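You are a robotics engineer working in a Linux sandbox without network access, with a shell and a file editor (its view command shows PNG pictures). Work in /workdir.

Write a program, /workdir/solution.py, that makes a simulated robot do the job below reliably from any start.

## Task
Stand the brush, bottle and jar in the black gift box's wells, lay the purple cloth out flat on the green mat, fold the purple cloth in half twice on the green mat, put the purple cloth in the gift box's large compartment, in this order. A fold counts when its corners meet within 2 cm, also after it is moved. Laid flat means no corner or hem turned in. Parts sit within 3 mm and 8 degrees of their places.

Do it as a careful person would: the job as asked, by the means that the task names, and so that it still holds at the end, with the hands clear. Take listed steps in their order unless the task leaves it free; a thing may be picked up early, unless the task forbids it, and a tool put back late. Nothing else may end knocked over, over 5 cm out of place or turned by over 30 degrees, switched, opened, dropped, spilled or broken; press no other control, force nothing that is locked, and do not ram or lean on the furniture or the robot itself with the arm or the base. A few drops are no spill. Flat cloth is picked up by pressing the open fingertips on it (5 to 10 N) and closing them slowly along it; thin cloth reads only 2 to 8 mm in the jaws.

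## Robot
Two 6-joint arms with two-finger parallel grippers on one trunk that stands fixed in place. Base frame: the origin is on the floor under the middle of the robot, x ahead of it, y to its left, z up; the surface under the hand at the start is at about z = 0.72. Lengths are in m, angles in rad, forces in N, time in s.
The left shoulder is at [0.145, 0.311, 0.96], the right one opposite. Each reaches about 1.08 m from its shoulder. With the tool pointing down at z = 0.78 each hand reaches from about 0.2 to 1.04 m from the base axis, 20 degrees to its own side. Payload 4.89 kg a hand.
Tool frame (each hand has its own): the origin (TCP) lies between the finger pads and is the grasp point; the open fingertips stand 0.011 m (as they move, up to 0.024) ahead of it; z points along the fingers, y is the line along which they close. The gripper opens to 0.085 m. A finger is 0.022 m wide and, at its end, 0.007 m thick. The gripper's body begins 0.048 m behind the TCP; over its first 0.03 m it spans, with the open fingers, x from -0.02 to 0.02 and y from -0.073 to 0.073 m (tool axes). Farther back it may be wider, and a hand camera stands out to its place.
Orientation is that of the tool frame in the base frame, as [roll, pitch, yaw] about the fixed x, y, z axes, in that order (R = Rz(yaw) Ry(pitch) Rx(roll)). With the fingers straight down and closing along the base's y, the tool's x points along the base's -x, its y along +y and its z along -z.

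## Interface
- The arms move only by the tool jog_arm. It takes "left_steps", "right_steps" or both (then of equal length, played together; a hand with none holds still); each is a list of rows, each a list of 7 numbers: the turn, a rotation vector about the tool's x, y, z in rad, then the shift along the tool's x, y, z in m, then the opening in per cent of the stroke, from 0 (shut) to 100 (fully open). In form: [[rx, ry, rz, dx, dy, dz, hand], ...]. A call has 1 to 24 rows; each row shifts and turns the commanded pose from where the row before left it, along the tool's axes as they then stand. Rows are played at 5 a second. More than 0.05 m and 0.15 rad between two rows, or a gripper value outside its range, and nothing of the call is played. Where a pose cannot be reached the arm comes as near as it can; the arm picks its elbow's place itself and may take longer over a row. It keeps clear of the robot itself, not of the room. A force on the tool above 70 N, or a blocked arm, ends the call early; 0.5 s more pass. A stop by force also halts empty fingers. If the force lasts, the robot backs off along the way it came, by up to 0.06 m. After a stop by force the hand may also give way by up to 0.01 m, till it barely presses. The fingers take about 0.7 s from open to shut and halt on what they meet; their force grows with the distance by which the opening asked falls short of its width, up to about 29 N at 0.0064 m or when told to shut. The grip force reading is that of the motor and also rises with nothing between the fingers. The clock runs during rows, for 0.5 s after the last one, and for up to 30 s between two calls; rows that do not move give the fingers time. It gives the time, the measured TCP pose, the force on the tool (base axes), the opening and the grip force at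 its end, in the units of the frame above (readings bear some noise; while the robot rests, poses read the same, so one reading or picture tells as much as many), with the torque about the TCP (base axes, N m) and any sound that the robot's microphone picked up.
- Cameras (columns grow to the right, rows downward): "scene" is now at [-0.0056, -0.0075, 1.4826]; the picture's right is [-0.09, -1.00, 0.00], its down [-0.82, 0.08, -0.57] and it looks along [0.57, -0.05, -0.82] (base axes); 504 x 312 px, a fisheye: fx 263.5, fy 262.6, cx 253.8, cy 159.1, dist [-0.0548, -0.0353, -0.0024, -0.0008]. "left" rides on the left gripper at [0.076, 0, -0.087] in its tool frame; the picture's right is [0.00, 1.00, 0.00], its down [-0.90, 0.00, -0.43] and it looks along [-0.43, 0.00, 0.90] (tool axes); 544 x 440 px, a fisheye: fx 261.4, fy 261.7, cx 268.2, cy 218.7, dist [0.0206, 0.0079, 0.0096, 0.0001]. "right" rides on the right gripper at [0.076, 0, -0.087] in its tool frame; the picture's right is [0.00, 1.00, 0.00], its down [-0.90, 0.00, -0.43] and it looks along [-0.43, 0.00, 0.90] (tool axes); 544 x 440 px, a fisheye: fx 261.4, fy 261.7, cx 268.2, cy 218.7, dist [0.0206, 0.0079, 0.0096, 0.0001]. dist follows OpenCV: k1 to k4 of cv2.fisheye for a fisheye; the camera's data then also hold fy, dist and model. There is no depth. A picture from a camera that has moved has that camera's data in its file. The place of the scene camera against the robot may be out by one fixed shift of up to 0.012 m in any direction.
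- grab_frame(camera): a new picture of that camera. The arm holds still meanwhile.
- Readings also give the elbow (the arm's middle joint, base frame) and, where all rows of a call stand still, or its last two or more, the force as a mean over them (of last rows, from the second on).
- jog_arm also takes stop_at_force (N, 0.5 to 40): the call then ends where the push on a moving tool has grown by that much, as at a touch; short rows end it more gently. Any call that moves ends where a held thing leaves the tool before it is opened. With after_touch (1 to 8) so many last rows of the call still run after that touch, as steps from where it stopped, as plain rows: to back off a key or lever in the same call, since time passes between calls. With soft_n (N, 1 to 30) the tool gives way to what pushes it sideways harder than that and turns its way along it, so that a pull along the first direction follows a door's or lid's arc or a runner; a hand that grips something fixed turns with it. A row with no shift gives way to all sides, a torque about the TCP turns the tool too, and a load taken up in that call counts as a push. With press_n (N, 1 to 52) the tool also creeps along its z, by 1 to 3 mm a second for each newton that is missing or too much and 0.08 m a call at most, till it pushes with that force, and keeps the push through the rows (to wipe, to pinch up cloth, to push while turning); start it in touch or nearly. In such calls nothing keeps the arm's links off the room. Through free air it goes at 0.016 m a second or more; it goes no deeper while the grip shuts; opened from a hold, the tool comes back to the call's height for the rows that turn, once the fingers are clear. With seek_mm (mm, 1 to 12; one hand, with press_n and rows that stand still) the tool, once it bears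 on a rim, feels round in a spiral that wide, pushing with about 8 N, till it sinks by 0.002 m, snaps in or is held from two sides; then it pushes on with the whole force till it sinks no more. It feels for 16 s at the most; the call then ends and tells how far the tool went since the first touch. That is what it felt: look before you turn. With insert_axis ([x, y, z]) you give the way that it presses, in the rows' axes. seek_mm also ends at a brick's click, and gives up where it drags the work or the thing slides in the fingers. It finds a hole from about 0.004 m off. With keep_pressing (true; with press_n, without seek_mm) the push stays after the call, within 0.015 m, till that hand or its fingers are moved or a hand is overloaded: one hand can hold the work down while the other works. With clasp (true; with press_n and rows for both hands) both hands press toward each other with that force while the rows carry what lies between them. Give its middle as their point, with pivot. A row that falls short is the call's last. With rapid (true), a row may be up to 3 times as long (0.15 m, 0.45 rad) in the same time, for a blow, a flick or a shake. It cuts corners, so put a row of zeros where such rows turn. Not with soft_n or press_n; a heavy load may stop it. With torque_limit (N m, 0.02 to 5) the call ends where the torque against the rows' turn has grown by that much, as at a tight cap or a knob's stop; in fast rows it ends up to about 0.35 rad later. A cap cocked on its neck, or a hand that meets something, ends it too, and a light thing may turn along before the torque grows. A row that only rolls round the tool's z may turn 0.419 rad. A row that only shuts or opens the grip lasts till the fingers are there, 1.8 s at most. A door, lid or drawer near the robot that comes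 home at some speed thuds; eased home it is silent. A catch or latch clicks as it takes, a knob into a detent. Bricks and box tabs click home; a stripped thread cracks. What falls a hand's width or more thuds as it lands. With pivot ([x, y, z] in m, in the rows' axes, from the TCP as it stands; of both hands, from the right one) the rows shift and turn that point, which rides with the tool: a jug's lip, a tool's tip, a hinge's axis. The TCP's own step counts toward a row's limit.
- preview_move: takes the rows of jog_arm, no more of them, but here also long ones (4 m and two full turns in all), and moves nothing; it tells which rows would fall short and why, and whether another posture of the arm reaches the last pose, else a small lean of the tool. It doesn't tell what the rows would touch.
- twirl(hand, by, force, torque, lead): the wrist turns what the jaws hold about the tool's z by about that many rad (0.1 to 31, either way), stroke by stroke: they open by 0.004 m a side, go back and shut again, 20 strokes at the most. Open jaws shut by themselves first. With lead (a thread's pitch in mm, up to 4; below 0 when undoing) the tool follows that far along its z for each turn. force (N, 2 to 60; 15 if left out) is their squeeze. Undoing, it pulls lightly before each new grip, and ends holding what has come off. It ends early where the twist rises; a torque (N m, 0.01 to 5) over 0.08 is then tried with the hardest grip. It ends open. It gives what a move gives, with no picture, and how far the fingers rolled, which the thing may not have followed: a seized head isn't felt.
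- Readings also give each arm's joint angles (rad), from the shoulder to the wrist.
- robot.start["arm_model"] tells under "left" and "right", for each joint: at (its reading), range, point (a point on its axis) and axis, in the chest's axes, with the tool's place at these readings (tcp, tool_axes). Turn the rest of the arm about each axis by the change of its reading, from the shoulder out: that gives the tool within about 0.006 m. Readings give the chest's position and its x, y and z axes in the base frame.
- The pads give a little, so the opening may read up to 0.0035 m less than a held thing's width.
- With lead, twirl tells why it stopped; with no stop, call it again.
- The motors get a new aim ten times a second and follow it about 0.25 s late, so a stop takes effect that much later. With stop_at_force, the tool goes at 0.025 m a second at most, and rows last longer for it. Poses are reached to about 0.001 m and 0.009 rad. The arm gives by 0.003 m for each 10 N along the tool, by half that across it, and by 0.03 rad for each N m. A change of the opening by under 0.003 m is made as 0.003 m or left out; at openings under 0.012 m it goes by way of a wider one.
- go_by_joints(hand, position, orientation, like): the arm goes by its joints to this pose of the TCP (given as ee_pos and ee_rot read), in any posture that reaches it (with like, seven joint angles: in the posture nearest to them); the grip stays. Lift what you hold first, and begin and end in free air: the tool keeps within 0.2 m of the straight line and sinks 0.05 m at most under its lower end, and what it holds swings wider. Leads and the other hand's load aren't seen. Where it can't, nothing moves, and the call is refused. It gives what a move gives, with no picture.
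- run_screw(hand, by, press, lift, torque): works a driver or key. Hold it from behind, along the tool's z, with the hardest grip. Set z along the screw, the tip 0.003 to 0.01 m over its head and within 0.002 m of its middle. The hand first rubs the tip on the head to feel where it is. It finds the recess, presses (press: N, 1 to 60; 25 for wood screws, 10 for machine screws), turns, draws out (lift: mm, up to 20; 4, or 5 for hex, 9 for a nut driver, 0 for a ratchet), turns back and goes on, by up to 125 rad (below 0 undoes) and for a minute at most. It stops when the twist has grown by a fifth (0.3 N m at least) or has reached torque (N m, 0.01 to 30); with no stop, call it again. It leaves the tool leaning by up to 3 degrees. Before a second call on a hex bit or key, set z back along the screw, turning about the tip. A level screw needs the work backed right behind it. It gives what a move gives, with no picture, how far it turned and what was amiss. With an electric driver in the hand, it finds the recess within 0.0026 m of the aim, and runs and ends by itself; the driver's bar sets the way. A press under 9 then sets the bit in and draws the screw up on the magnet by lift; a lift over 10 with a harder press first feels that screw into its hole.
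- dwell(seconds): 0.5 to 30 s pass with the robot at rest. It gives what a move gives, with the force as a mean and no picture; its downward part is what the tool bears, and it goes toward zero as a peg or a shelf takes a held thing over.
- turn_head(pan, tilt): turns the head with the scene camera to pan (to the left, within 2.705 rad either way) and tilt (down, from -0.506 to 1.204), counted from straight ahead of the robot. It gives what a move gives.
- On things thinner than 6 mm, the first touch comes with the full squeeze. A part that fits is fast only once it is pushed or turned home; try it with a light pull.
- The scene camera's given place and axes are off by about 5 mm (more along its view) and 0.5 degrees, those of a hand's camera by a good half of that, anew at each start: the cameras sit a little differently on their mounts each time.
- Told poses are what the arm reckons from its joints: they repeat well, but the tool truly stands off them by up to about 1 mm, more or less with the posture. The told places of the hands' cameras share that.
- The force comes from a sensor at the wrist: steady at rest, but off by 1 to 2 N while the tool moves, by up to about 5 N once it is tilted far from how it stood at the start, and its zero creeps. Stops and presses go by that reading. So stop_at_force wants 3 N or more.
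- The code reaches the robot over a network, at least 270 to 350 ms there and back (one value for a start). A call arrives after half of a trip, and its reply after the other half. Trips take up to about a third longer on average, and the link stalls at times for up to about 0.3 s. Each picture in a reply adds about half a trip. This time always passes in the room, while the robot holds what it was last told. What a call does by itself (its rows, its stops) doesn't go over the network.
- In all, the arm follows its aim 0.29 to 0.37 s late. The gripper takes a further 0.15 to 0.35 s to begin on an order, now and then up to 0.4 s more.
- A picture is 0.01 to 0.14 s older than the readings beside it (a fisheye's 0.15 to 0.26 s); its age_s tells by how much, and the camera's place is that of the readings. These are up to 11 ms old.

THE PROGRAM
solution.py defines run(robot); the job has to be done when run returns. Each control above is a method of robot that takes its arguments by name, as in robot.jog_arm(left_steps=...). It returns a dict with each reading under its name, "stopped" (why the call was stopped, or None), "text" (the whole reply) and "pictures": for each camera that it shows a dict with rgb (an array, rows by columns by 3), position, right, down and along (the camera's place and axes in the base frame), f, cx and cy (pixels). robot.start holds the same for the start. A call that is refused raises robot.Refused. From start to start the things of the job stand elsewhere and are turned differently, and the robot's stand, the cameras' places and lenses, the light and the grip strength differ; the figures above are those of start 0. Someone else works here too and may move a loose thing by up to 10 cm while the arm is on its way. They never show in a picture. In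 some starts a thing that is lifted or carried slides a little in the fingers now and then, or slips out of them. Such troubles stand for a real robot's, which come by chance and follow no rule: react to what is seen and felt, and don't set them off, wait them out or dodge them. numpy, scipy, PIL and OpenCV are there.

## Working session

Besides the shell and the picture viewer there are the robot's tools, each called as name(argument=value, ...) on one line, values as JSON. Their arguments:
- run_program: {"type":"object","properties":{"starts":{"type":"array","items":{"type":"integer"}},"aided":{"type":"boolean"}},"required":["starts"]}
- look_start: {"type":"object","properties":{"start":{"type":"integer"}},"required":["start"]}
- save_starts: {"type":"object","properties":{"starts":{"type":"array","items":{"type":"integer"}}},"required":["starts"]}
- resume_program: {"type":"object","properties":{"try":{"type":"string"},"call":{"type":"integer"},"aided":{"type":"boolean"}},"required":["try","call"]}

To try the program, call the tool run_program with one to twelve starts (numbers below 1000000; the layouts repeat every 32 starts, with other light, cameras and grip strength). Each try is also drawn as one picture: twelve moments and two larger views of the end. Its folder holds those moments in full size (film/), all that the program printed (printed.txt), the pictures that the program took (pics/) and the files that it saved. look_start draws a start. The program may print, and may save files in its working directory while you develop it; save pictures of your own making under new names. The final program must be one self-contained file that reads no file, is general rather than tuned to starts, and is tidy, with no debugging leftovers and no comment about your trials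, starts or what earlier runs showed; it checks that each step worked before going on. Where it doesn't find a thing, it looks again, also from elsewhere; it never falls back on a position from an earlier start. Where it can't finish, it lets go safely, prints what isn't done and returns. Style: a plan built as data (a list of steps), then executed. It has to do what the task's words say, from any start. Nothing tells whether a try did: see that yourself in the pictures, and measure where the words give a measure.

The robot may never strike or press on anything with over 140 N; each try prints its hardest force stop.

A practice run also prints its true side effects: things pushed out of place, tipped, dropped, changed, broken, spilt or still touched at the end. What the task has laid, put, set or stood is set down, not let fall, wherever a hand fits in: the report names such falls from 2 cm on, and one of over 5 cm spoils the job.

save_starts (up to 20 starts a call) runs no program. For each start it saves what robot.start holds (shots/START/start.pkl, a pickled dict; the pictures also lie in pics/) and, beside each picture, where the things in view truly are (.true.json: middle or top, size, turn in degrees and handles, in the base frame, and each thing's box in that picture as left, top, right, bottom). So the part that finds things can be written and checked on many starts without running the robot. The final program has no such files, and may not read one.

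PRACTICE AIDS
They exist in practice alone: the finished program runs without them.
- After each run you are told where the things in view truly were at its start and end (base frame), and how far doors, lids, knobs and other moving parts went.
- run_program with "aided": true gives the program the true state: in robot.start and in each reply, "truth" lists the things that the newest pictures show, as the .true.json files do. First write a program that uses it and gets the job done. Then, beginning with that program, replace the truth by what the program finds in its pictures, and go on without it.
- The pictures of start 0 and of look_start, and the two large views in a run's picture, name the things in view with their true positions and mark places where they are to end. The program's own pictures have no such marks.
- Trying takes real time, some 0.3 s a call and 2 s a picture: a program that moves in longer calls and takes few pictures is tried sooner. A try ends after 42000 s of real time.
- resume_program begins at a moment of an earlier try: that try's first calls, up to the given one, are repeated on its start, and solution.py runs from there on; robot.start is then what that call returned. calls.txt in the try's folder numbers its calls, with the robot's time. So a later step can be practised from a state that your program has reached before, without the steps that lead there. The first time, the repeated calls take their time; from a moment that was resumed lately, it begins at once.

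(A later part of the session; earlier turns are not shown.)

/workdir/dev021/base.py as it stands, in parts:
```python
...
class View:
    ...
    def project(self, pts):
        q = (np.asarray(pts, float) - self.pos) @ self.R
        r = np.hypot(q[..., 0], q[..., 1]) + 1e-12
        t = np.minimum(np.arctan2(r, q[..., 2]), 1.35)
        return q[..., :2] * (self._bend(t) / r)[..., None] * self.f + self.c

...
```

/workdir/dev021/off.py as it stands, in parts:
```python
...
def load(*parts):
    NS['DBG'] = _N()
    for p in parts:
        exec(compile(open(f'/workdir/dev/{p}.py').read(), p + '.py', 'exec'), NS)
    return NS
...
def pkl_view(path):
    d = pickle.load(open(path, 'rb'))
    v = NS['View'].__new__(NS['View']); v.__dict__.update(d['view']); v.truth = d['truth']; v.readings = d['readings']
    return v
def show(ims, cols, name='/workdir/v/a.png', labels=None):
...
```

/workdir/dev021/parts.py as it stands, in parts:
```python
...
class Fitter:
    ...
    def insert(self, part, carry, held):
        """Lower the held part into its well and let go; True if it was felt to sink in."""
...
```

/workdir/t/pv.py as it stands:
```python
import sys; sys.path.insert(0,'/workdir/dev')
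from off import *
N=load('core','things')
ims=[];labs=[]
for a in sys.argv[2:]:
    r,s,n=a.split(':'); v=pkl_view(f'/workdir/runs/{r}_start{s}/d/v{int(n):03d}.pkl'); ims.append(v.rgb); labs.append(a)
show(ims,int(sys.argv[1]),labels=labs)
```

```bash
cd /workdir; cut -c1-250 runs/021_start64/log.txt | sed -n '/920.4 SHORT/,$p' | head -30; cat > t/tr.py <<'E'
import sys,pickle,glob
last={}
for f in sorted(glob.glob(f'/workdir/runs/{sys.argv[1]}/d/v*.pkl')):
    d=pickle.load(open(f,'rb'))
    for n,t in d['truth'].items():
        if n in('purple cloth',): continue
        k=(t.get('centre'),t.get('yaw'),t.get('tilt'))
        if n in last and (max(abs(a-b) for a,b in zip(k[0],last[n][0]))>0.003): print(f[-8:],d['readings']['t'],n,last[n],'->',k)
        if k[0] and (n not in last or max(abs(a-b) for a,b in zip(k[0],last[n][0]))>0.003): last[n]=k
E
python3 t/tr.py 021_start64; python3 t/tr.py 021_start69; ls runs/021_start64 runs/021_start64/film
```

```text
 920.4 SHORT {'left': (array([ 0.705, -0.057,  0.778, -0.502,  0.018,  0.008]), array([ 0.7  , -0.056,  0.761, -0.499,  0.   ,  0.   ])), 'right': (array([ 0.685, -0.285,  0.761, -0.029, -0.   , -0.001]), array([ 0.685, -0.285,  0.761, -0.026,  0.   
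left_ee_pos: [0.7053, -0.0573, 0.7779]
left_ee_rot: [3.126, 0.012, 2.639]
left_force: [9.0, -1.2, 31.7]
left_mean force: [5.93, 4.91, 30.86]
left_moment: [0.34, 0.02, -0.05]
left_opening: 0.0
 925.0 SHORT {'left': (array([ 0.672, -0.088,  0.771, -0.433, -0.002,  0.004]), array([ 0.672, -0.089,  0.776, -0.433,  0.   ,  0.   ])), 'right': (array([ 0.672, -0.321,  0.747,  0.041,  0.002,  0.004]), array([ 0.672, -0.32 ,  0.754,  0.039,  0.   
left_ee_pos: [0.6721, -0.088, 0.7711]
left_ee_rot: [3.139, -0.003, 2.709]
left_force: [0.1, 0.0, -0.5]
left_moment: [-0.01, 0.04, -0.01]
left_opening: 0.0119
left_grasp_force: 0.1
left_joint 
 926.5 END 
 926.5 real 4775.336597919464
v028.pkl 158.6 velvet brush ([0.896, -0.034, 0.742], 61.0, 10) -> ([0.697, 0.222, 0.791], 90.0, 5)
v029.pkl 163.7 velvet brush ([0.697, 0.222, 0.791], 90.0, 5) -> ([0.697, 0.223, 0.764], 90.0, 5)
v030.pkl 190.6 black gift box ([0.73, 0.13, 0.743], 90.0, 0) -> ([0.728, 0.127, 0.743], 91.0, 0)
v030.pkl 190.6 velvet brush ([0.697, 0.223, 0.764], 90.0, 5) -> ([0.692, 0.221, 0.751], 91.0, 0)
v039.pkl 251.5 cleaner bottle ([0.88, 0.171, 0.766], -15.0, 0) -> ([0.787, 0.201, 0.821], -6.0, 0)
v040.pkl 266.4 cleaner bottle ([0.787, 0.201, 0.821], -6.0, 0) -> ([0.787, 0.201, 0.774], -6.0, 0)
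v049.pkl 322.1 stylus gel jar ([0.912, 0.237, 0.74], 135.0, 0) -> ([0.787, 0.247, 0.835], 56.0, 1)
v050.pkl 324.9 stylus gel jar ([0.787, 0.247, 0.835], 56.0, 1) -> ([0.726, 0.216, 0.842], 39.0, 0)
v053.pkl 347.5 stylus gel jar ([0.726, 0.216, 0.842], 39.0, 0) -> ([0.787, 0.247, 0.748], 57.0, 0)
v018.pkl 96.9 paperback book ([0.528, 0.578, 0.852], 91.0, 0) -> ([0.533, 0.582, 0.906], 94.0, 0)
v028.pkl 148.2 velvet brush ([0.897, 0.027, 0.743], 179.0, 0) -> ([0.882, 0.0, 0.743], 178.0, 0)
v038.pkl 212.8 velvet brush ([0.882, 0.0, 0.743], 178.0, 0) -> ([0.813, 0.23, 0.839], -3.0, 0)
v039.pkl 219.4 velvet brush ([0.813, 0.23, 0.839], -3.0, 0) -> ([0.814, 0.229, 0.76], -4.0, 0)
v040.pkl 230.0 velvet brush ([0.814, 0.229, 0.76], -4.0, 0) -> ([0.815, 0.228, 0.751], -4.0, 0)
v042.pkl 249.2 paperback book ([0.533, 0.582, 0.906], 94.0, 0) -> ([0.528, 0.578, 0.852], 91.0, 0)
v049.pkl 295.4 cleaner bottle ([0.891, -0.09, 0.758], -97.0, 0) -> ([0.787, 0.136, 0.82], -81.0, 1)
v050.pkl 301.6 cleaner bottle ([0.787, 0.136, 0.82], -81.0, 1) -> ([0.788, 0.137, 0.782], -81.0, 0)
v051.pkl 329.0 black gift box ([0.716, 0.2, 0.743], -4.0, 0) -> ([0.721, 0.205, 0.743], -6.0, 0)
v051.pkl 329.0 velvet brush ([0.815, 0.228, 0.751], -4.0, 0) -> ([0.82, 0.228, 0.751], -6.0, 0)
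v051.pkl 329.0 cleaner bottle ([0.788, 0.137, 0.782], -81.0, 0) -> ([0.788, 0.137, 0.774], -81.0, 0)
v060.pkl 394.0 stylus gel jar ([0.808, 0.011, 0.74], -163.0, 0) -> ([0.835, 0.134, 0.84], -163.0, 1)
v061.pkl 409.9 stylus gel jar ([0.835, 0.134, 0.84], -163.0, 1) -> ([0.834, 0.133, 0.748], -163.0, 0)
v074.pkl 596.0 black gift box ([0.721, 0.205, 0.743], -6.0, 0) -> ([0.747, 0.203, 0.743], 4.0, 0)
v074.pkl 596.0 velvet brush ([0.82, 0.228, 0.751], -6.0, 0) -> ([0.84, 0.243, 0.751], 4.0, 0)
v074.pkl 596.0 cleaner bottle ([0.788, 0.137, 0.774], -81.0, 0) -> ([0.824, 0.148, 0.774], -71.0, 0)
v074.pkl 596.0 stylus gel jar ([0.834, 0.133, 0.748], -163.0, 0) -> ([0.87, 0.152, 0.748], -153.0, 0)
v074.pkl 596.0 care set board ([0.78, 0.104, 0.724], 89.0, 0) -> ([0.823, 0.114, 0.724], 99.0, 0)
v112.pkl 908.9 paperback book ([0.528, 0.578, 0.852], 91.0, 0) -> ([0.528, 0.58, 0.93], 90.0, 0)
v113.pkl 918.3 paperback book ([0.528, 0.58, 0.93], 90.0, 0) -> ([0.528, 0.578, 0.852], 91.0, 0)
v114.pkl 924.4 paperback book ([0.528, 0.578, 0.852], 91.0, 0) -> ([0.533, 0.582, 0.906], 94.0, 0)
v115.pkl 937.7 paperback book ([0.533, 0.582, 0.906], 94.0, 0) -> ([0.528, 0.578, 0.852], 91.0, 0)
v117.pkl 946.6 paperback book ([0.528, 0.578, 0.852], 91.0, 0) -> ([0.528, 0.58, 0.93], 90.0, 0)
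v133.pkl 1036.0 paperback book ([0.528, 0.58, 0.93], 90.0, 0) -> ([0.528, 0.577, 0.879], 91.0, 0)
v137.pkl 1057.8 paperback book ([0.528, 0.577, 0.879], 91.0, 0) -> ([0.528, 0.58, 0.93], 90.0, 0)
v140.pkl 1077.2 paperback book ([0.528, 0.58, 0.93], 90.0, 0) -> ([0.528, 0.578, 0.852], 91.0, 0)
v141.pkl 1081.2 paperback book ([0.528, 0.578, 0.852], 91.0, 0) -> ([0.528, 0.58, 0.93], 90.0, 0)
v144.pkl 1096.6 paperback book ([0.528, 0.58, 0.93], 90.0, 0) -> ([0.528, 0.578, 0.852], 91.0, 0)
v157.pkl 1157.8 paperback book ([0.528, 0.578, 0.852], 91.0, 0) -> ([0.528, 0.58, 0.93], 90.0, 0)
v160.pkl 1171.4 paperback book ([0.528, 0.58, 0.93], 90.0, 0) -> ([0.528, 0.578, 0.852], 91.0, 0)
v161.pkl 1175.4 paperback book ([0.528, 0.578, 0.852], 91.0, 0) -> ([0.528, 0.58, 0.93], 90.0, 0)
v164.pkl 1190.5 paperback book ([0.528, 0.58, 0.93], 90.0, 0) -> ([0.528, 0.578, 0.852], 91.0, 0)
v177.pkl 1252.9 paperback book ([0.528, 0.578, 0.852], 91.0, 0) -> ([0.528, 0.58, 0.93], 90.0, 0)
v180.pkl 1266.5 paperback book ([0.528, 0.58, 0.93], 90.0, 0) -> ([0.528, 0.578, 0.852], 91.0, 0)
v181.pkl 1270.5 paperback book ([0.528, 0.578, 0.852], 91.0, 0) -> ([0.528, 0.58, 0.93], 90.0, 0)
v184.pkl 1298.8 paperback book ([0.528, 0.58, 0.93], 90.0, 0) -> ([0.528, 0.578, 0.852], 91.0, 0)
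runs/021_start64:
calls.txt
d
film
film.png
log.txt
pics
printed.txt
solution.py

runs/021_start64/film:
00_0s.png
01_23s.png
02_67s.png
03_102s.png
04_150s.png
05_240s.png
06_342s.png
07_427s.png
08_591s.png
09_695s.png
10_821s.png
11_927s.png
```

```bash
cd /workdir; python3 t/pv.py 3 021_start64:86 021_start64:88 021_start64:89 021_start64:90 021_start64:84 021_start64:73; python3 - <<'E'
import pickle
for n in (86,87,88,89,90):
    d=pickle.load(open(f'/workdir/runs/021_start64/d/v{n:03d}.pkl','rb')); print(n,d['readings']['t'],d['truth']['cleaner bottle']['centre'],d['truth']['black gift box']['centre'])
E
tail -12 runs/021_start64/calls.txt | cut -c1-200
```

```text
86 865.0 [0.788, 0.201, 0.774] [0.727, 0.127, 0.743]
87 888.6 [0.788, 0.201, 0.774] [0.727, 0.127, 0.743]
88 910.2 [0.788, 0.201, 0.774] [0.727, 0.127, 0.743]
89 917.0 [0.788, 0.201, 0.774] [0.727, 0.127, 0.743]
90 917.0 [0.788, 0.201, 0.774] [0.727, 0.127, 0.743]
354 902.2 s jog_arm
355 904.3 s jog_arm
356 910.2 s jog_arm
357 910.5 s grab_frame
358 917.0 s jog_arm
359 917.3 s grab_frame
360 917.8 s grab_frame
361 920.4 s jog_arm
362 921.8 s jog_arm
363 923.3 s jog_arm
364 925.0 s jog_arm
365 926.5 s jog_armTraceback (most recent call last):
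  File "/workdir/t/pv.py", line 6, in <module>
    r,s,n=a.split(':'); v=pkl_view(f'/workdir/runs/{r}_start{s}/d/v{int(n):03d}.pkl'); ims.append(v.rgb); labs.append(a)
    ^^^^^
ValueError: not enough values to unpack (expected 3, got 2)
```

View /workdir/v/a.png

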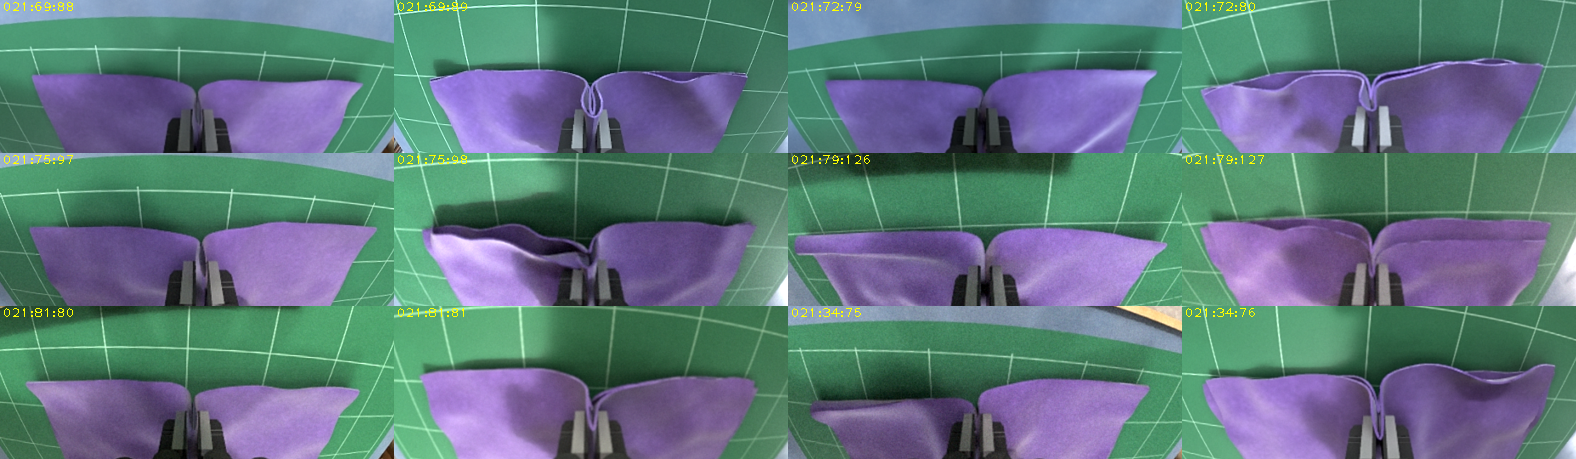

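```bash
cd /workdir; python3 t/pv.py 3 021:64:86 021:64:88 021:64:89 021:64:90 021:64:84 021:64:73; cp v/a.png v/b.png; python3 -c "
from PIL import Image
im=Image.open('/workdir/runs/021_start64/film/11_927s.png'); print(im.size)"
```

```text
(880, 1632, 3)
(640, 400)
```

View /workdir/v/b.png

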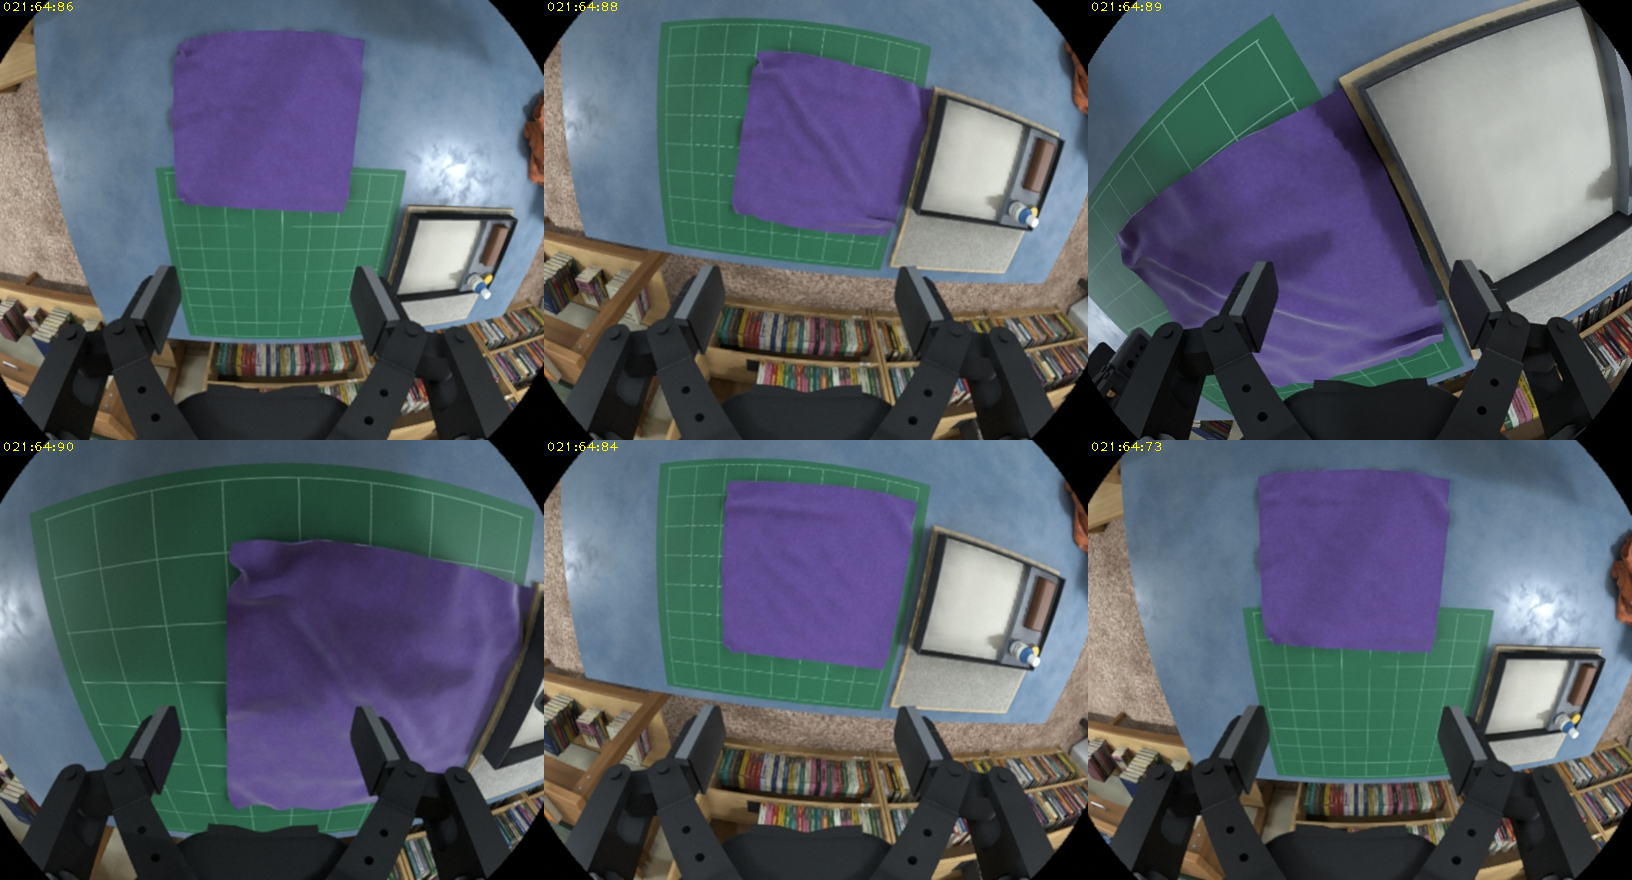

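View /workdir/runs/021_start64/film/11_927s.png

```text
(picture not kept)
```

```bash
cd /workdir; cat > t/cz.py <<'E'
import sys; sys.path.insert(0,'/workdir/dev')
from off import *
N=load('core','things')
ims=[];labs=[]
for a in sys.argv[2:]:
    r,s,n,k=a.split(':'); v=pkl_view(f'/workdir/runs/{r}_start{s}/d/v{int(n):03d}.pkl')
    c=np.array(v.truth['purple cloth']['own_corners'])[int(k)]
    p=v.project(c); x,y=p.round().astype(int); h=int(0.04*260/np.linalg.norm(c-v.place))
    im=cv2.copyMakeBorder(v.rgb,h,h,h,h,cv2.BORDER_CONSTANT)[y:y+2*h,x:x+2*h]
    im=cv2.resize(np.clip(im*1.6,0,255).astype(np.uint8),(240,240),interpolation=cv2.INTER_CUBIC); cv2.circle(im,(120,120),3,(255,255,0),1)
    ims.append(im); labs.append(a+' z%d'%((c[2]-.72)*1000))
show(ims,int(sys.argv[1]),labels=labs)
E
cut -c1-200 runs/021_start73/log.txt | sed -n '/STEP lay/,$p' | grep "hem v\|rough\|iron\|slide\|heap\|kite v\|seen\|TROUBLE\|best hem"; python3 t/cz.py 6 021:64:{65,67,69,71,73,76,77,80,81,84,86,88}:1
```

```text
 385.7 heap v 61 open 0.18 top 79 sides [103 107 163 120] dg [191  65] [[175, -256, 1], [275, -280, 1], [323, -376, 5], [289, -217, 1]]
 385.7      seen 0.18 [148 148 157 124] gaps [-11  -5  15  18] [-1 14 15 18] flaw 231.5
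 415.7 kite v 62 open 0.22 top 46 sides [ 67  97  69 147] dg [161 104] [[78, -324, 8], [63, -259, 1], [79, -163, 1], [141, -191, 13]]
 415.7      seen 0.18 [209 123 159  93] gaps [  1  -1   7 -17] [ 1  3  7 -6] flaw 280.4
 462.0      best hem 2.53 idle 0 (-1.34, array([-1., -0.]), np.float64(2.53))
 462.0 hem v 64 open 0.49 top 34 sides [110 196 141 141] dg [204 211] [[225, -124, 6], [146, -201, 7], [41, -36, 1], [175, 8, 3]]
 462.0      seen 0.51 [232 212 167 227] gaps [14 14 20 15] [14 14 24 28] flaw 147.2
 480.0 TROUBLE the arms would get in each other's way
 499.8 heap v 66 open 0.48 top 34 sides [108 192 142 142] dg [203 210] [[223, -125, 8], [146, -201, 7], [38, -42, 1], [171, 7, 13]]
 499.8      seen 0.49 [216 208 183 224] gaps [18 17 32 16] [18 17 32 26] flaw 121.9
 532.1 kite v 67 open 0.32 top 45 sides [164 208  88 211] dg [299 140] [[185, -68, 2], [41, -134, 44], [55, -337, 2], [95, -259, 11]]
 532.1      seen 0.3 [177 128 213 102] gaps [ -5 -36 -70   6] [-5 -2  1  6] flaw 242.5
 578.7      best hem 1.46 idle 0 (1.06, array([-1., -0.]), np.float64(1.63))
 578.7 hem v 69 open 0.4 top 32 sides [262 213 198 229] dg [334  37] [[244, 118, 2], [80, -86, 1], [249, -216, 3], [114, -71, 6]]
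 578.7      seen 0.4 [275 122 322   4] gaps [-28  12  86 -33] [15 12 86 16] flaw 284.0
 629.1      best hem 1.08 idle 0 (-1.77, array([-1., -0.]), np.float64(0.69))
 629.1 hem v 71 open 0.63 top 35 sides [284 184 208 182] dg [346 252] [[209, -8, 1], [-71, 37, 1], [-110, -142, 12], [97, -148, 35]]
 629.1      seen 0.63 [  3 298 100 341] gaps [-33 -37   8  82] [-3 -3 47 82] flaw 284.0
 676.7 rough v 73 open 0.93 top 14 sides [277 264 286 284] dg [410 375] [[-109, 143, 1], [-105, -134, 1], [157, -169, 10], [174, 116, 1]]
 676.7      seen 0.96 [291 285 274 279] gaps [14  7  2 -5] [14  7  2 -5] flaw 21.5
 676.7      iron 2 0 0.47
 705.0 rough v 75 open 0.98 top 12 sides [281 275 286 293] dg [415 387] [[-138, 135, 1], [-131, -146, 1], [143, -170, 10], [154, 116, 1]]
 705.0      seen 0.99 [296 286 275 287] gaps [12  4  2 -4] [14  4  2 -4] flaw 14.1
 705.0      iron 2 0 0.47
 736.8 rough v 77 open 0.98 top 13 sides [282 275 286 296] dg [416 389] [[-156, 128, 1], [-147, -154, 1], [127, -177, 10], [139, 109, 1]]
 736.8      seen 0.99 [296 288 275 284] gaps [11  3  2 -5] [14  3  2 -4] flaw 14.2
 736.8      iron 2 0 0.46
 769.4 rough v 79 open 0.97 top 12 sides [281 274 286 295] dg [415 388] [[-177, 117, 1], [-168, -164, 1], [105, -187, 10], [117, 99, 1]]
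 769.4      seen 0.99 [296 288 276 284] gaps [11  5  2 -4] [12  5  2 -4] flaw 12.7
 769.4      iron 2 0 0.45
 801.4 rough v 81 open 0.96 top 12 sides [282 277 287 295] dg [417 390] [[-194, 112, 1], [-184, -170, 1], [92, -191, 10], [101, 96, 1]]
 801.4      seen 1.0 [296 288 276 288] gaps [12  3  2 -5] [18  3  2 -5] flaw 17.9
 801.4      iron 2 0 0.67
 831.1 rough v 83 open 0.96 top 13 sides [282 276 286 295] dg [415 390] [[-216, 103, 1], [-205, -179, 1], [70, -197, 10], [79, 89, 1]]
 831.1      seen 1.0 [296 289 275 286] gaps [11  4  3 -6] [16  4  3 -3] flaw 16.0
 831.1      best hem -0.38 idle 0 (-0.02, array([1., 0.]), np.float64(0.26))
 831.1 hem v 83 open 0.96 top 13 sides [282 276 286 295] dg [415 390] [[-216, 103, 1], [-205, -179, 1], [70, -197, 10], [79, 89, 1]]
 831.1      seen 1.0 [296 289 275 286] gaps [11  4  3 -6] [16  4  3 -3] flaw 16.0
 889.3      best hem -0.1 idle 0 (-0.01, array([1., 0.]), np.float64(0.49))
 889.3 hem v 85 open 0.94 top 17 sides [282 252 279 294] dg [398 384] [[-25, 58, 1], [11, -222, 1], [263, -216, 6], [269, 63, 3]]
 889.3      seen 0.98 [295 277 276 297] gaps [ 6  7  5 11] [ 6  7  5 14] flaw 31.6
(480, 1440, 3)
```

View /workdir/v/a.png

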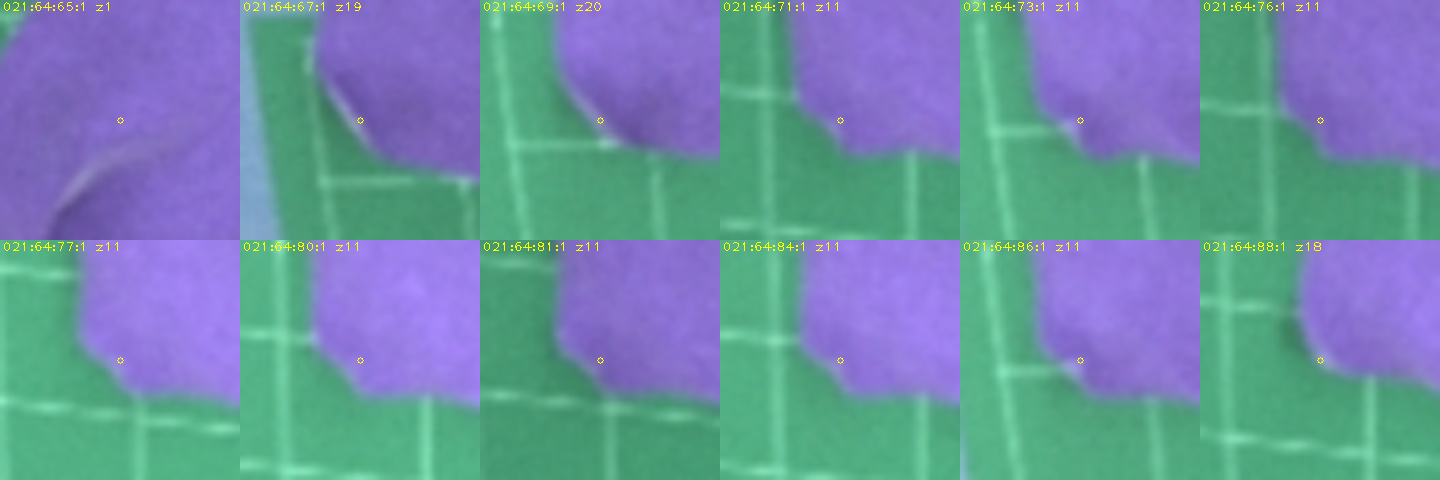

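```bash
cd /workdir; cut -c1-330 runs/021_start69/log.txt | grep -v "^left_\|^right_\|taut\|     nip\|     press" | awk '$1>440 && $1<600 || $1>900' | head -80
```

```text
chest position: [-0.0001, -0.0001, 0.9599]
chest axes: [[1.0, 0.0, 0.0], [0.0, 1.0, 0.0], [0.0, 0.0, 1.0]]
head pan, tilt: [-0.002, 0.922]
stopped in row 3 (left hand): it sank and bears again, or is held from two sides; the commanded pose is now the measured one
le ow: [0.4069, -0.22, 1.103]
right joints allow a turn about the tool's z of: [2.967, -2.967]
the right tool went since the first touch: [-0.0003, 0.0, 0.0]
chest position: [-0.0003, -0.0001, 0.9599]
chest axes: [[1.0, 0.0, 0.0002], [0.0, 1.0, 0.0], [-0.0002, 0.0, 1.0]]
head pan, tilt: [-0.002, 0.922]
 465.0 kite v 67 open 0.4 top 34 sides [157 258 238 193] dg [367  37] [[-332, 231, 1], [-215, 127, 9], [-255, -128, 2], [-190, 101, 1]]
 465.0      seen 0.39 [197 318 197 318] gaps [97  5 48  1] [97  5 48  1] flaw 277.3
 465.0      kite length 0.356
 485.3      span 0.217 0.252
 496.6 SHORT {'left': (array([ 0.648, -0.049,  0.754, -1.198,  0.003,  0.003]), array([ 0.647, -0.051,  0.748, -1.2  ,  0.   ,  0.   ])), 'right': (array([ 0.647, -0.278,  0.749, -0.463,  0.003, -0.002]), array([ 0.647, -0.277,  0.748, -0.465,  0.   ,  0.   ]))} t: 496.6
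 496.6 TROUBLE the purple cloth slipped from the fingers
 501.7 SHORT {'left': (array([ 0.647, -0.05 ,  0.798, -1.199,  0.003,  0.003]), array([ 0.648, -0.049,  0.804, -1.198,  0.003,  0.003])), 'right': (array([ 0.646, -0.278,  0.799, -0.47 ,  0.001, -0.002]), array([ 0.647, -0.278,  0.799, -0.47 ,  0.001, -0.002]))} t: 501.7
 507.4      best hem 0.22 idle 0 (-0.13, array([-1.,  0.]), np.float64(0.32))
 507.4 hem v 69 open 0.85 top 30 sides [228 272 220 293] dg [366 354] [[-370, 258, 2], [-143, 268, 19], [-113, -2, 1], [-331, -32, 5]]
 507.4      seen 0.89 [299 242 278 271] gaps [ 4  8 -3  9] [ 4  8 -3  9] flaw 39.4
 543.5      span 0.195 0.21
 559.4      unpinch [('left', array([0.9, 0. , 0.9]), np.float64(0.0026)), ('right', array([-0.1, -0.2,  1. ]), np.float64(0.0018))]
 570.1 rough v 71 open 0.95 top 17 sides [282 291 279 269] dg [392 401] [[-450, 269, 2], [-169, 297, 1], [-160, 6, 6], [-439, 0, 3]]
 570.1      seen 0.98 [286 289 299 272] gaps [7 8 8 6] [7 8 8 6] flaw 16.7
 570.1      slide [ 0.2756 -0.1067] -0.01 0.0 0.07999999999983286
 596.0 rough v 74 open 0.97 top 14 sides [285 289 287 285] dg [403 406] [[-188, 167, 6], [96, 189, 1], [115, -99, 4], [-171, -117, 4]]
 596.0      seen 1.0 [290 290 292 279] gaps [5 7 6 4] [5 7 6 4] flaw 6.9
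 596.0      iron 2 1 0.33
 903.4      hanging3 v 111 [0.0023] [[9, 43, -159], [-2, 41, -157], [-9, 67, -113], [20, 50, -143]]
 908.9      carried3 v 112 [0.0029] [[-135, 54, 3], [-134, 54, 5], [-95, 78, 5], [-116, 51, -8]]
 924.4 folded2 v 114 open 0.25 top 65 sides [ 2 48 38 22] dg [50 22] [[-39, 602, 23], [-38, 601, 25], [-11, 561, 28], [-39, 582, 13]]
 924.4      seen 0.26 [162 142 154 139] gaps [11  8 10  5] [11  8 10  5] flaw 165.4
 924.4 FOLDED2 50 [[-16, -6, 23], [-15, -5, 25], [27, 19, 28], [4, -7, 13]]
 924.4      pat left True
 934.8 SHORT {'left': (array([ 0.726,  0.275,  0.818, -1.123,  0.008,  0.004]), array([ 0.726,  0.272,  0.827, -1.131,  0.016,  0.003]))} t: 934.8
 943.8 folded2 v 116 open 0.25 top 65 sides [ 2 48 38 22] dg [50 22] [[-39, 602, 23], [-38, 601, 25], [-11, 561, 28], [-39, 582, 13]]
 943.8      seen 0.26 [161 142 155 139] gaps [12  8 10  4] [12  8 10  4] flaw 163.7
 943.8 FOLDED2 50 [[-16, -6, 23], [-15, -5, 25], [27, 19, 28], [4, -7, 13]]
 943.8      neat True
 943.8 off lead/left [-16.   2.]
 953.0      closeup stowed v 118
 953.0 STEP see that the parts still stand in their wells 0 real 4636
 966.0 box 0.58 [-29.7  -1.1  -0. ] -0.2 tilt 0.0
 966.0 seated? brush 0.92 [30.4409  0.79    0.9349] 0.0
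 966.0   TRUE seat brush [95.6 33.4  8. ] tilt 0 box [0.747, 0.203, 0.743] 4.0
 978.8 box 0.61 [-29.6  -1.3  -0. ] 0.0 tilt 0.0
 989.6 seated? brush 0.92 [30.3296  1.0807  1.8555] 0.2
 989.6   TRUE seat brush [95.6 33.4  8. ] tilt 0 box [0.747, 0.203, 0.743] 4.0
1002.3 measure brush 0.88 [0.2 1.3 2.4] 2 0
1015.4 measure brush 0.91 [0.9 1.3 1. ] 5 0
1015.4 draw clear [-0.0277 -0.0115] [ 0.8409  0.2443  0.7937 -1.1781  0.      0.    ]
1033.4 TROUBLE there was no room to grip the brush
1033.4 STEP see that the parts still stand in their wells 1 real 4863
1045.9 box 0.44 [-28.6  -0.8  -0. ] -0.2 tilt 0.0
1067.8 box 0.14 [-22.3  80.7  -0. ] -89.7 tilt 0.0
1086.1 SHORT {'left': (array([0.671, 0.379, 0.876, 0.235, 0.031, 0.065]), array([0.678, 0.39 , 0.87 , 0.17 , 0.   , 0.   ]))} t: 1086.1
1089.8 stopped stopped in row 12 (left hand): the force on the tool passed its limit at 87 N (the readings are from after the stop); the commande
1089.8 box 0.15 [ 24.5 195.2  -0. ] 179.3 tilt 0.0
1094.9 SHORT {'left': (array([ 0.507,  0.438,  1.181, -0.036, -0.022, -0.04 ]), array([0.5 , 0.42, 1.18, 0.  , 0.  , 0.  ]))} t: 1094.9
1116.7 box 0.11 [-462.8  -37.1   -0. ] -96.2 tilt 0.0
1131.0 TROUBLE the gift box could not be measured
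1131.0 STEP see that the parts still stand in their wells 2 real 5148
1147.0 box 0.46 [-28.6  -0.8  -0. ] -0.1 tilt 0.0
1167.6 box 0.14 [-20.7  85.5  -0. ] -91.9 tilt 0.0
1180.3 SHORT {'left': (array([0.669, 0.379, 0.876, 0.23 , 0.033, 0.067]), array([0.678, 0.39 , 0.87 , 0.17 , 0.   , 0.   ]))} t: 1180.3
1184.0 stopped stopped in row 12 (left hand): the force on the tool passed its limit at 86 N (the readings are from after the stop); the commande
1184.0 box 0.13 [ 25.3 196.4  -0. ] 179.2 tilt 0.0
1188.9 SHORT {'left': (array([ 0.509,  0.437,  1.182, -0.016, -0.043, -0.057]), array([0.5 , 0.42, 1.18, 0.  , 0.  , 0.  ]))} t: 1188.9
1210.8 box 0.11 [-462.4  -26.8   -0. ] -95.9 tilt 0.0
1225.1 TROUBLE the gift box could not be measured
1225.1 STEP see that the parts still stand in their wells 3 real 5422
1241.2 box 0.47 [-28.5  -1.   -0. ] -0.1 tilt 0.0
1262.8 box 0.12 [-20.9  83.2  -0. ] -91.6 tilt 0.0
1275.4 SHORT {'left': (array([0.67 , 0.379, 0.876, 0.239, 0.034, 0.068]), array([0.678, 0.39 , 0.87 , 0.17 , 0.   , 0.   ]))} t: 1275.4
1279.1 stopped stopped in row 12 (left hand): the force on the tool passed its limit at 85 N (the readings are from after the stop); the commande
1279.1 box 0.12 [ 22.  196.3  -0. ] 179.4 tilt 0.0
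1284.2 SHORT {'left': (array([ 0.51 ,  0.44 ,  1.181, -0.048, -0.03 , -0.04 ]), array([0.5 , 0.42, 1.18, 0.  , 0.  , 0.  ]))} t: 1284.2
1318.8 box 0.11 [-463.2  -25.7   -0. ] -95.3 tilt 0.0
1333.2 TROUBLE the gift box could not be measured
1333.2 real 5684.446733474731
```

```bash
cd /workdir; cat dev/things.py
```

```text
# ---------------------------------------------------------------- seeing the mat

MAT = np.array([0.42, 0.44])     # its depth, and its width toward the gift box
MAT_GREEN = np.array([-0.6, -0.26])


def greenness(view):
    red, blue, _ = view.tints()
    return np.minimum(-red - 0.2, -blue - 0.06)


def mat_corners(views):
    """The mat's corners as the views show them together, or None."""
    chart = Chart((0.6, 0.0), 0.9, 0.004)
    green = np.any([view.shows(chart.points) & (view.sample(greenness(view), chart.points) > 0) for view in views], 0)
    for outline, area in chart.patches(ndimage.binary_opening(ndimage.binary_closing(green), iterations=3))[:1]:
        corners = rectangle_round(outline)
        sides = np.linalg.norm(corners - np.roll(corners, 1, 0), axis=1)
        if area > 0.11 and 0.37 < sides.min() and sides.max() < 0.5:
            return corners
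    return None


def colour_cast(views):
    """By how much a camera's red and blue are off, as told by the mat's green in its views."""
    samples = [np.stack(view.tints()[:2], -1)[ndimage.binary_erosion(greenness(view) > 0, iterations=2)] for view in views]
    return tuple(np.clip(np.median(np.vstack(samples + [MAT_GREEN]), 0) - MAT_GREEN, -0.15, 0.15).tolist())


def mount_error(views, centre):
    """How a hand's camera sits off its told place: what makes the mat's lines fall together in its views."""
    points = Chart(centre, 0.2, 0.002).points
    on_mat = np.array([view.shows(points) & ndimage.binary_erosion(
        ndimage.binary_closing(view.sample(greenness(view), points) > 0, iterations=2), iterations=5) for view in views])
    used = on_mat & (on_mat.sum(0) > 1)
    error = np.zeros(6)
    for blur in (0.005, 0.002, 0.001):
        lines = []
        for view in views:
            light, width = view.tints()[2], blur * view.focal[0] / (view.place[2] - TABLE)
            ridges = cv2.morphologyEx(light, cv2.MORPH_TOPHAT, np.ones((5, 5), np.uint8))
            lines.append(cv2.GaussianBlur(ridges, (0, 0), width))

        def misfit(x):
            layers = np.array([view.remounted(x).sample(image, points) for view, image in zip(views, lines)])
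            layers /= (layers * used).sum((1, 2), keepdims=True) / (used.sum((1, 2), keepdims=True) + 1e-9) + 1e-9
            spread = (layers - (layers * used).sum(0) / np.maximum(used.sum(0), 1))[used]
            return np.concatenate([spread, x[:3] / 0.002, x[3:] / 0.004])
        error = refine(misfit, error, np.repeat([0.15 * blur, 0.5 * blur], 3), 6)
    return error


# ---------------------------------------------------------------- seeing the gift box

# The box's frame lies under its middle; x runs toward the insert with the wells.
BOX = np.array([0.29, 0.2, 0.03])
BOARD = 0.008                    # the box stands on a board
BOX_WALL, BOX_FLOOR, WELL_FLOOR, INSERT_TOP = 0.003, 0.004, 0.008, 0.016
COMPARTMENT = np.array([-0.045, 0.0, BOX_FLOOR])
LONG_WELL, WIDE_WELL, NARROW_WELL = (0.095, 0.0337), (0.074, -0.06), (0.12, -0.06)


def ring(radius, count=24):
    return radius * heading(np.arange(count) * 2 * np.pi / count).T


def oblong(size, spacing):
    """Points along an oblong's sides, and the outward way at each."""
    points, ways = [], []
    for way in np.array([(1, 0), (0, 1), (-1, 0), (0, -1)]):
        reach = abs(leftward(way) @ size) / 2 - spacing / 2
        for along in np.linspace(-reach, reach, int(2 * reach / spacing) + 1):
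            points.append(way * np.asarray(size) / 2 + along * leftward(way))
            ways.append(way)
    return np.array(points), np.array(ways, float)


def box_edges(filled):
    """Points on the box's sharp edges but for those of the filled wells, and the way to the dark side of each."""
    outer, inner = oblong(BOX[:2] - 0.002, 0.008), oblong(BOX[:2] - 2 * BOX_WALL, 0.008)
    wells = {LONG_WELL: oblong((0.036, 0.102), 0.004), WIDE_WELL: (ring(0.017), ring(1)), NARROW_WELL: (ring(0.015), ring(1))}
    edges = [(outer[0], BOX[2], -outer[1]), (inner[0], BOX[2], inner[1])]
    edges += [(rim + well, INSERT_TOP, -outward) for well, (rim, outward) in wells.items() if well not in filled]
    return np.vstack([at_height(xy, z) for xy, z, _ in edges]), np.vstack([at_height(way, 0) for *_, way in edges])


def box_roughly(view, near, half):
    """Where a dark rim round a pale compartment and a grey insert fits best, and how well."""
    chart = Chart(near, half + 0.19, 0.005, TABLE + 0.027)
    light = np.where(view.shows(chart.points), view.sample(view.tints()[2], chart.points), np.nan)
    light = np.nan_to_num(light, nan=np.nanmedian(light) if np.isfinite(light).any() else 0.0).astype(np.float32)
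    light = cv2.GaussianBlur(light, (0, 0), 1.0)
    around = Chart((0, 0), 0.1875, chart.cell).points[..., :2] + chart.cell / 2
    best = (-1.0, None)
    for yaw in np.radians(np.arange(0, 360, 4)):
        u, v = around @ heading(yaw), around @ leftward(heading(yaw))
        beyond = np.maximum(np.abs(u) - BOX[0] / 2, np.abs(v) - BOX[1] / 2)
        pattern = np.select([beyond > 0.004, beyond > -0.01, u > 0.05], [0.0, -1.0, 0.3], 0.75).astype(np.float32)
        match = cv2.matchTemplate(light, cv2.GaussianBlur(pattern, (0, 0), 1.0), cv2.TM_CCOEFF_NORMED)
        _, score, _, cell = cv2.minMaxLoc(match)
        if score > best[0]:
            centre = chart.place(np.add(cell, len(pattern) // 2))
            best = (score, Frame(at_height(centre, TABLE + BOARD), turned(UP * yaw)))
    return best


def box_closely(views, guess, filled):
    """The box's frame fitted to its edges in the views, and the share of the edges that were found."""
    points, ways = box_edges(filled)
    lights = [view.tints()[2] for view in views]

    def moved(change):
        return guess.nudged(np.array([change[0], change[1], 0, 0, 0, change[2]]))

    change = np.zeros(3)
    for reach in (0.012, 0.006, 0.003, 0.0015):
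        box, found, looked_for = moved(change), [], 0
        offsets, dark = np.linspace(-reach, reach, 41), ways @ box.axes.T
        for view, light in zip(views, lights):
            sight = view.place - box(points)
            facing = ((sight * dark).sum(1) > 0.12 * sight[:, 2]) & view.shows(box(points))
            if not facing.any():
                continue
            across = box(points[facing])[:, None] + dark[facing][:, None] * offsets[:, None]
            step = 0.0007 * dark[facing][:, None]
            drop = np.exp(view.sample(light, across - step)) - np.exp(view.sample(light, across + step))
            best = (drop * (1 - 0.5 * (offsets / reach) ** 2)).argmax(1)
            rows = np.arange(len(best))
            clear = (drop[rows, best] > 6) & (best > 0) & (best < len(offsets) - 1)
            found.append((points[facing][clear], dark[facing][clear], across[rows, best][clear]))
            looked_for += facing.sum()
        if sum(len(each[0]) for each in found) < 25:
            return guess, 0.0
        own, normals, seen = map(np.vstack, zip(*found))

        def misfit(x):
            return ((moved(x)(own) - seen) * normals).sum(1)
        change = refine(misfit, change, np.array([0.001, 0.001, 0.01]), 6, reach / 5)
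    return moved(change), float((np.abs(misfit(change)) < 0.001).sum() / looked_for)


# ---------------------------------------------------------------- seeing the parts

# A part is a stack of convex pieces on its foot; `coloured` marks those that show its tell-tale colour.
# It is gripped at the height `hold`, with the fingers ending no lower than `lowest`.
Piece = namedtuple("Piece", "points coloured")
Part = namedtuple("Part", "name pieces colour faintest width height round well hold lowest")


def turned_piece(profile, coloured):
    return Piece(np.vstack([at_height(ring(radius), z) for z, radius in profile]), coloured)


def block_piece(profile, size, coloured):
    corners = np.array([(1, 1), (-1, 1), (-1, -1), (1, -1)])
    return Piece(np.vstack([at_height(corners * (np.divide(size, 2) - inset), z)
                            for z, slim in profile for inset in (slim + np.array([(0, 0.002), (0.002, 0)]))]), coloured)


BRUSH = Part("brush", [block_piece([(0, 0), (0.008, 0)], (0.034, 0.1), True),
                       block_piece([(0.008, 0), (0.027, 0), (0.03, 0.003)], (0.034, 0.1), True)],
             lambda red, blue, light: np.minimum(red, 3 * (0.12 - blue)), 0.19,
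             width=0.034, height=0.03, round=False, well=LONG_WELL, hold=0.021, lowest=0.0125)
BOTTLE = Part("bottle", [turned_piece([(0, 0.016), (0.012, 0.016)], True),
                         turned_piece([(0.012, 0.0162), (0.045, 0.0162)], False),
                         turned_piece([(0.045, 0.016), (0.051, 0.016), (0.06, 0.008)], True),
                         turned_piece([(0.06, 0.009), (0.076, 0.009)], False)],
              lambda red, blue, light: np.minimum(blue - red - 0.1, 4 * blue), 0.43,
              width=0.032, height=0.076, round=True, well=WIDE_WELL, hold=0.042, lowest=0.03)
JAR = Part("jar", [turned_piece([(0, 0.0135), (0.017, 0.0135)], False),
                   turned_piece([(0.017, 0.014), (0.024, 0.014)], True)],
           lambda red, blue, light: np.minimum(-blue - 0.1, 3 * (0.42 - np.abs(red))) * (red > -0.15), 0.28,
           width=0.028, height=0.024, round=True, well=NARROW_WELL, hold=0.02, lowest=0.012)
PARTS = (BRUSH, BOTTLE, JAR)


def drawn(part, frame, view, chart, sunk):
    """How much of each of the chart's cells the part's colour would cover in a view."""
    canvas = np.zeros((3 * chart.size,) * 2, np.uint8)
    eye = frame.inverse()(view.place)[2]
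    for piece in sorted(part.pieces, key=lambda piece: -abs(piece.points[:, 2].mean() - eye)):
        points = np.maximum(piece.points, (-1, -1, sunk))
        cells = (chart.cells(view.cast(frame(points), chart.z)) * 3 + 1) * 16
        cv2.fillConvexPoly(canvas, cv2.convexHull(np.clip(cells, -2e4, 2e4).round().astype(np.int32)),
                           255 * piece.coloured, shift=4)
    return cv2.resize(canvas, (chart.size,) * 2, interpolation=cv2.INTER_AREA).astype(np.float32) / 255


def part_closely(part, views, guess, blurs=(4, 1.5, 0.8), sunk=0.0):
    """The part's frame fitted to its colour in the views, and how well the two overlap; `sunk` in a well, it stays level."""
    middle = guess(UP * part.height / 2)
    cell = np.mean([length(view.place - middle) / view.focal[0] for view in views])
    size = np.linalg.norm(np.vstack([piece.points for piece in part.pieces]) - UP * part.height / 2, axis=1).max()
    chart = Chart(middle, 1.25 * size + 14 * cell, cell, middle[2])
    shown = np.array([view.shows(chart.points) for view in views])
    seen = np.array([view.sample(part.colour(*view.tints()), chart.points) for view in views]) * shown
    if (seen > part.faintest).sum() < 12:
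        return guess, 0.0
    seen = np.clip((seen / np.percentile(seen[seen > part.faintest], 60) - 0.38) / 0.3, 0, 1)
    centred, foot = Frame(middle, guess.axes), Frame(-UP * part.height / 2, np.eye(3))
    stiffness = np.array([0, 0, 100, 0, 0, 0.5, 3.0])
    stiffness[3:5] = 300 if part.round or sunk else 15

    def expected(x):
        """The colour as the cameras would show it; the last number lets its edge creep in or out."""
        layers = [cv2.GaussianBlur(drawn(part, centred.nudged(x[:6]) * foot, view, chart, sunk), (0, 0), 1.6)
                  for view in views]
        return np.clip((np.array(layers) - 0.55 + x[6]) / 0.4 + 0.5, 0, 1) * shown

    change = np.zeros(7)
    for blur in blurs:
        def misfit(x):
            apart = [cv2.GaussianBlur(layer, (0, 0), blur).ravel() for layer in (expected(x) - seen).astype(np.float32)]
            return np.concatenate(apart + [x * stiffness])
        change = refine(misfit, change, np.append(np.repeat([1.0, 1 / size], 3) * cell * max(0.5, blur / 3), 0.05), 6)
    model = expected(change)
    near = ndimage.maximum_filter(model, (1, 9, 9)) > 0
    overlap = np.minimum(model, seen).sum() / (np.maximum(model, seen * near).sum() + 12)
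    DBG.creep = change[6]  # dbg
    return centred.nudged(change[:6]) * foot, float(overlap * (change[6] < 0.3))


def resting_frames(part, xy, way):
    """The ways the part may rest with its colour seen at xy and stretched along `way`."""
    foot = at_height(xy, TABLE + 0.006)
    if not part.round:
        return [Frame(foot, turned(UP * (way + np.pi / 2)))]
    frames = [Frame(foot, np.eye(3))]
    for yaw in np.arange(6) * np.pi / 3:
        axes = turned(UP * yaw) @ turned([0, np.pi / 2, 0])
        frames.append(Frame(foot + UP * part.width / 2 - axes[:, 2] * part.height * 0.6, axes))
    return frames


def spot_part(part, views, near, half):
    """The part's frame where it fits best within `half` of `near`, and how well it fits."""
    level = TABLE + 0.006 + 0.7 * part.height
    chart = Chart(near, half, max(0.001, half / 250), level)
    face = part.width * (part.width if part.round else 0.1)
    places, best = [], (None, 0.0)
    for view in views:
        mask = view.shows(chart.points) & (view.sample(part.colour(*view.tints()), chart.points) > part.faintest)
        for outline, area in chart.patches(ndimage.binary_opening(mask)):
            corners = rectangle_round(outline)
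            long_side = max(corners[1] - corners[0], corners[2] - corners[1], key=length)
            centre = corners.mean(0)
            if 0.15 * face < area < 2.6 * face and all(length(centre - other) > 0.012 for other, _ in places):
                places.append((centre, bearing(long_side)))
    for centre, way in sorted(places, key=lambda each: length(each[0] - near[:2]))[:8]:
        seeing = [view for view in views if view.shows(at_height(centre, level))]
        for guess in resting_frames(part, centre, way) if seeing else []:
            frame, overlap = part_closely(part, seeing, guess, (4, 1.5))
            if overlap > best[1] and -0.012 < frame(UP * part.height / 2)[2] - TABLE < 0.075:
                best = frame, overlap
            if best[1] > 0.75:
                return best
    return best
```

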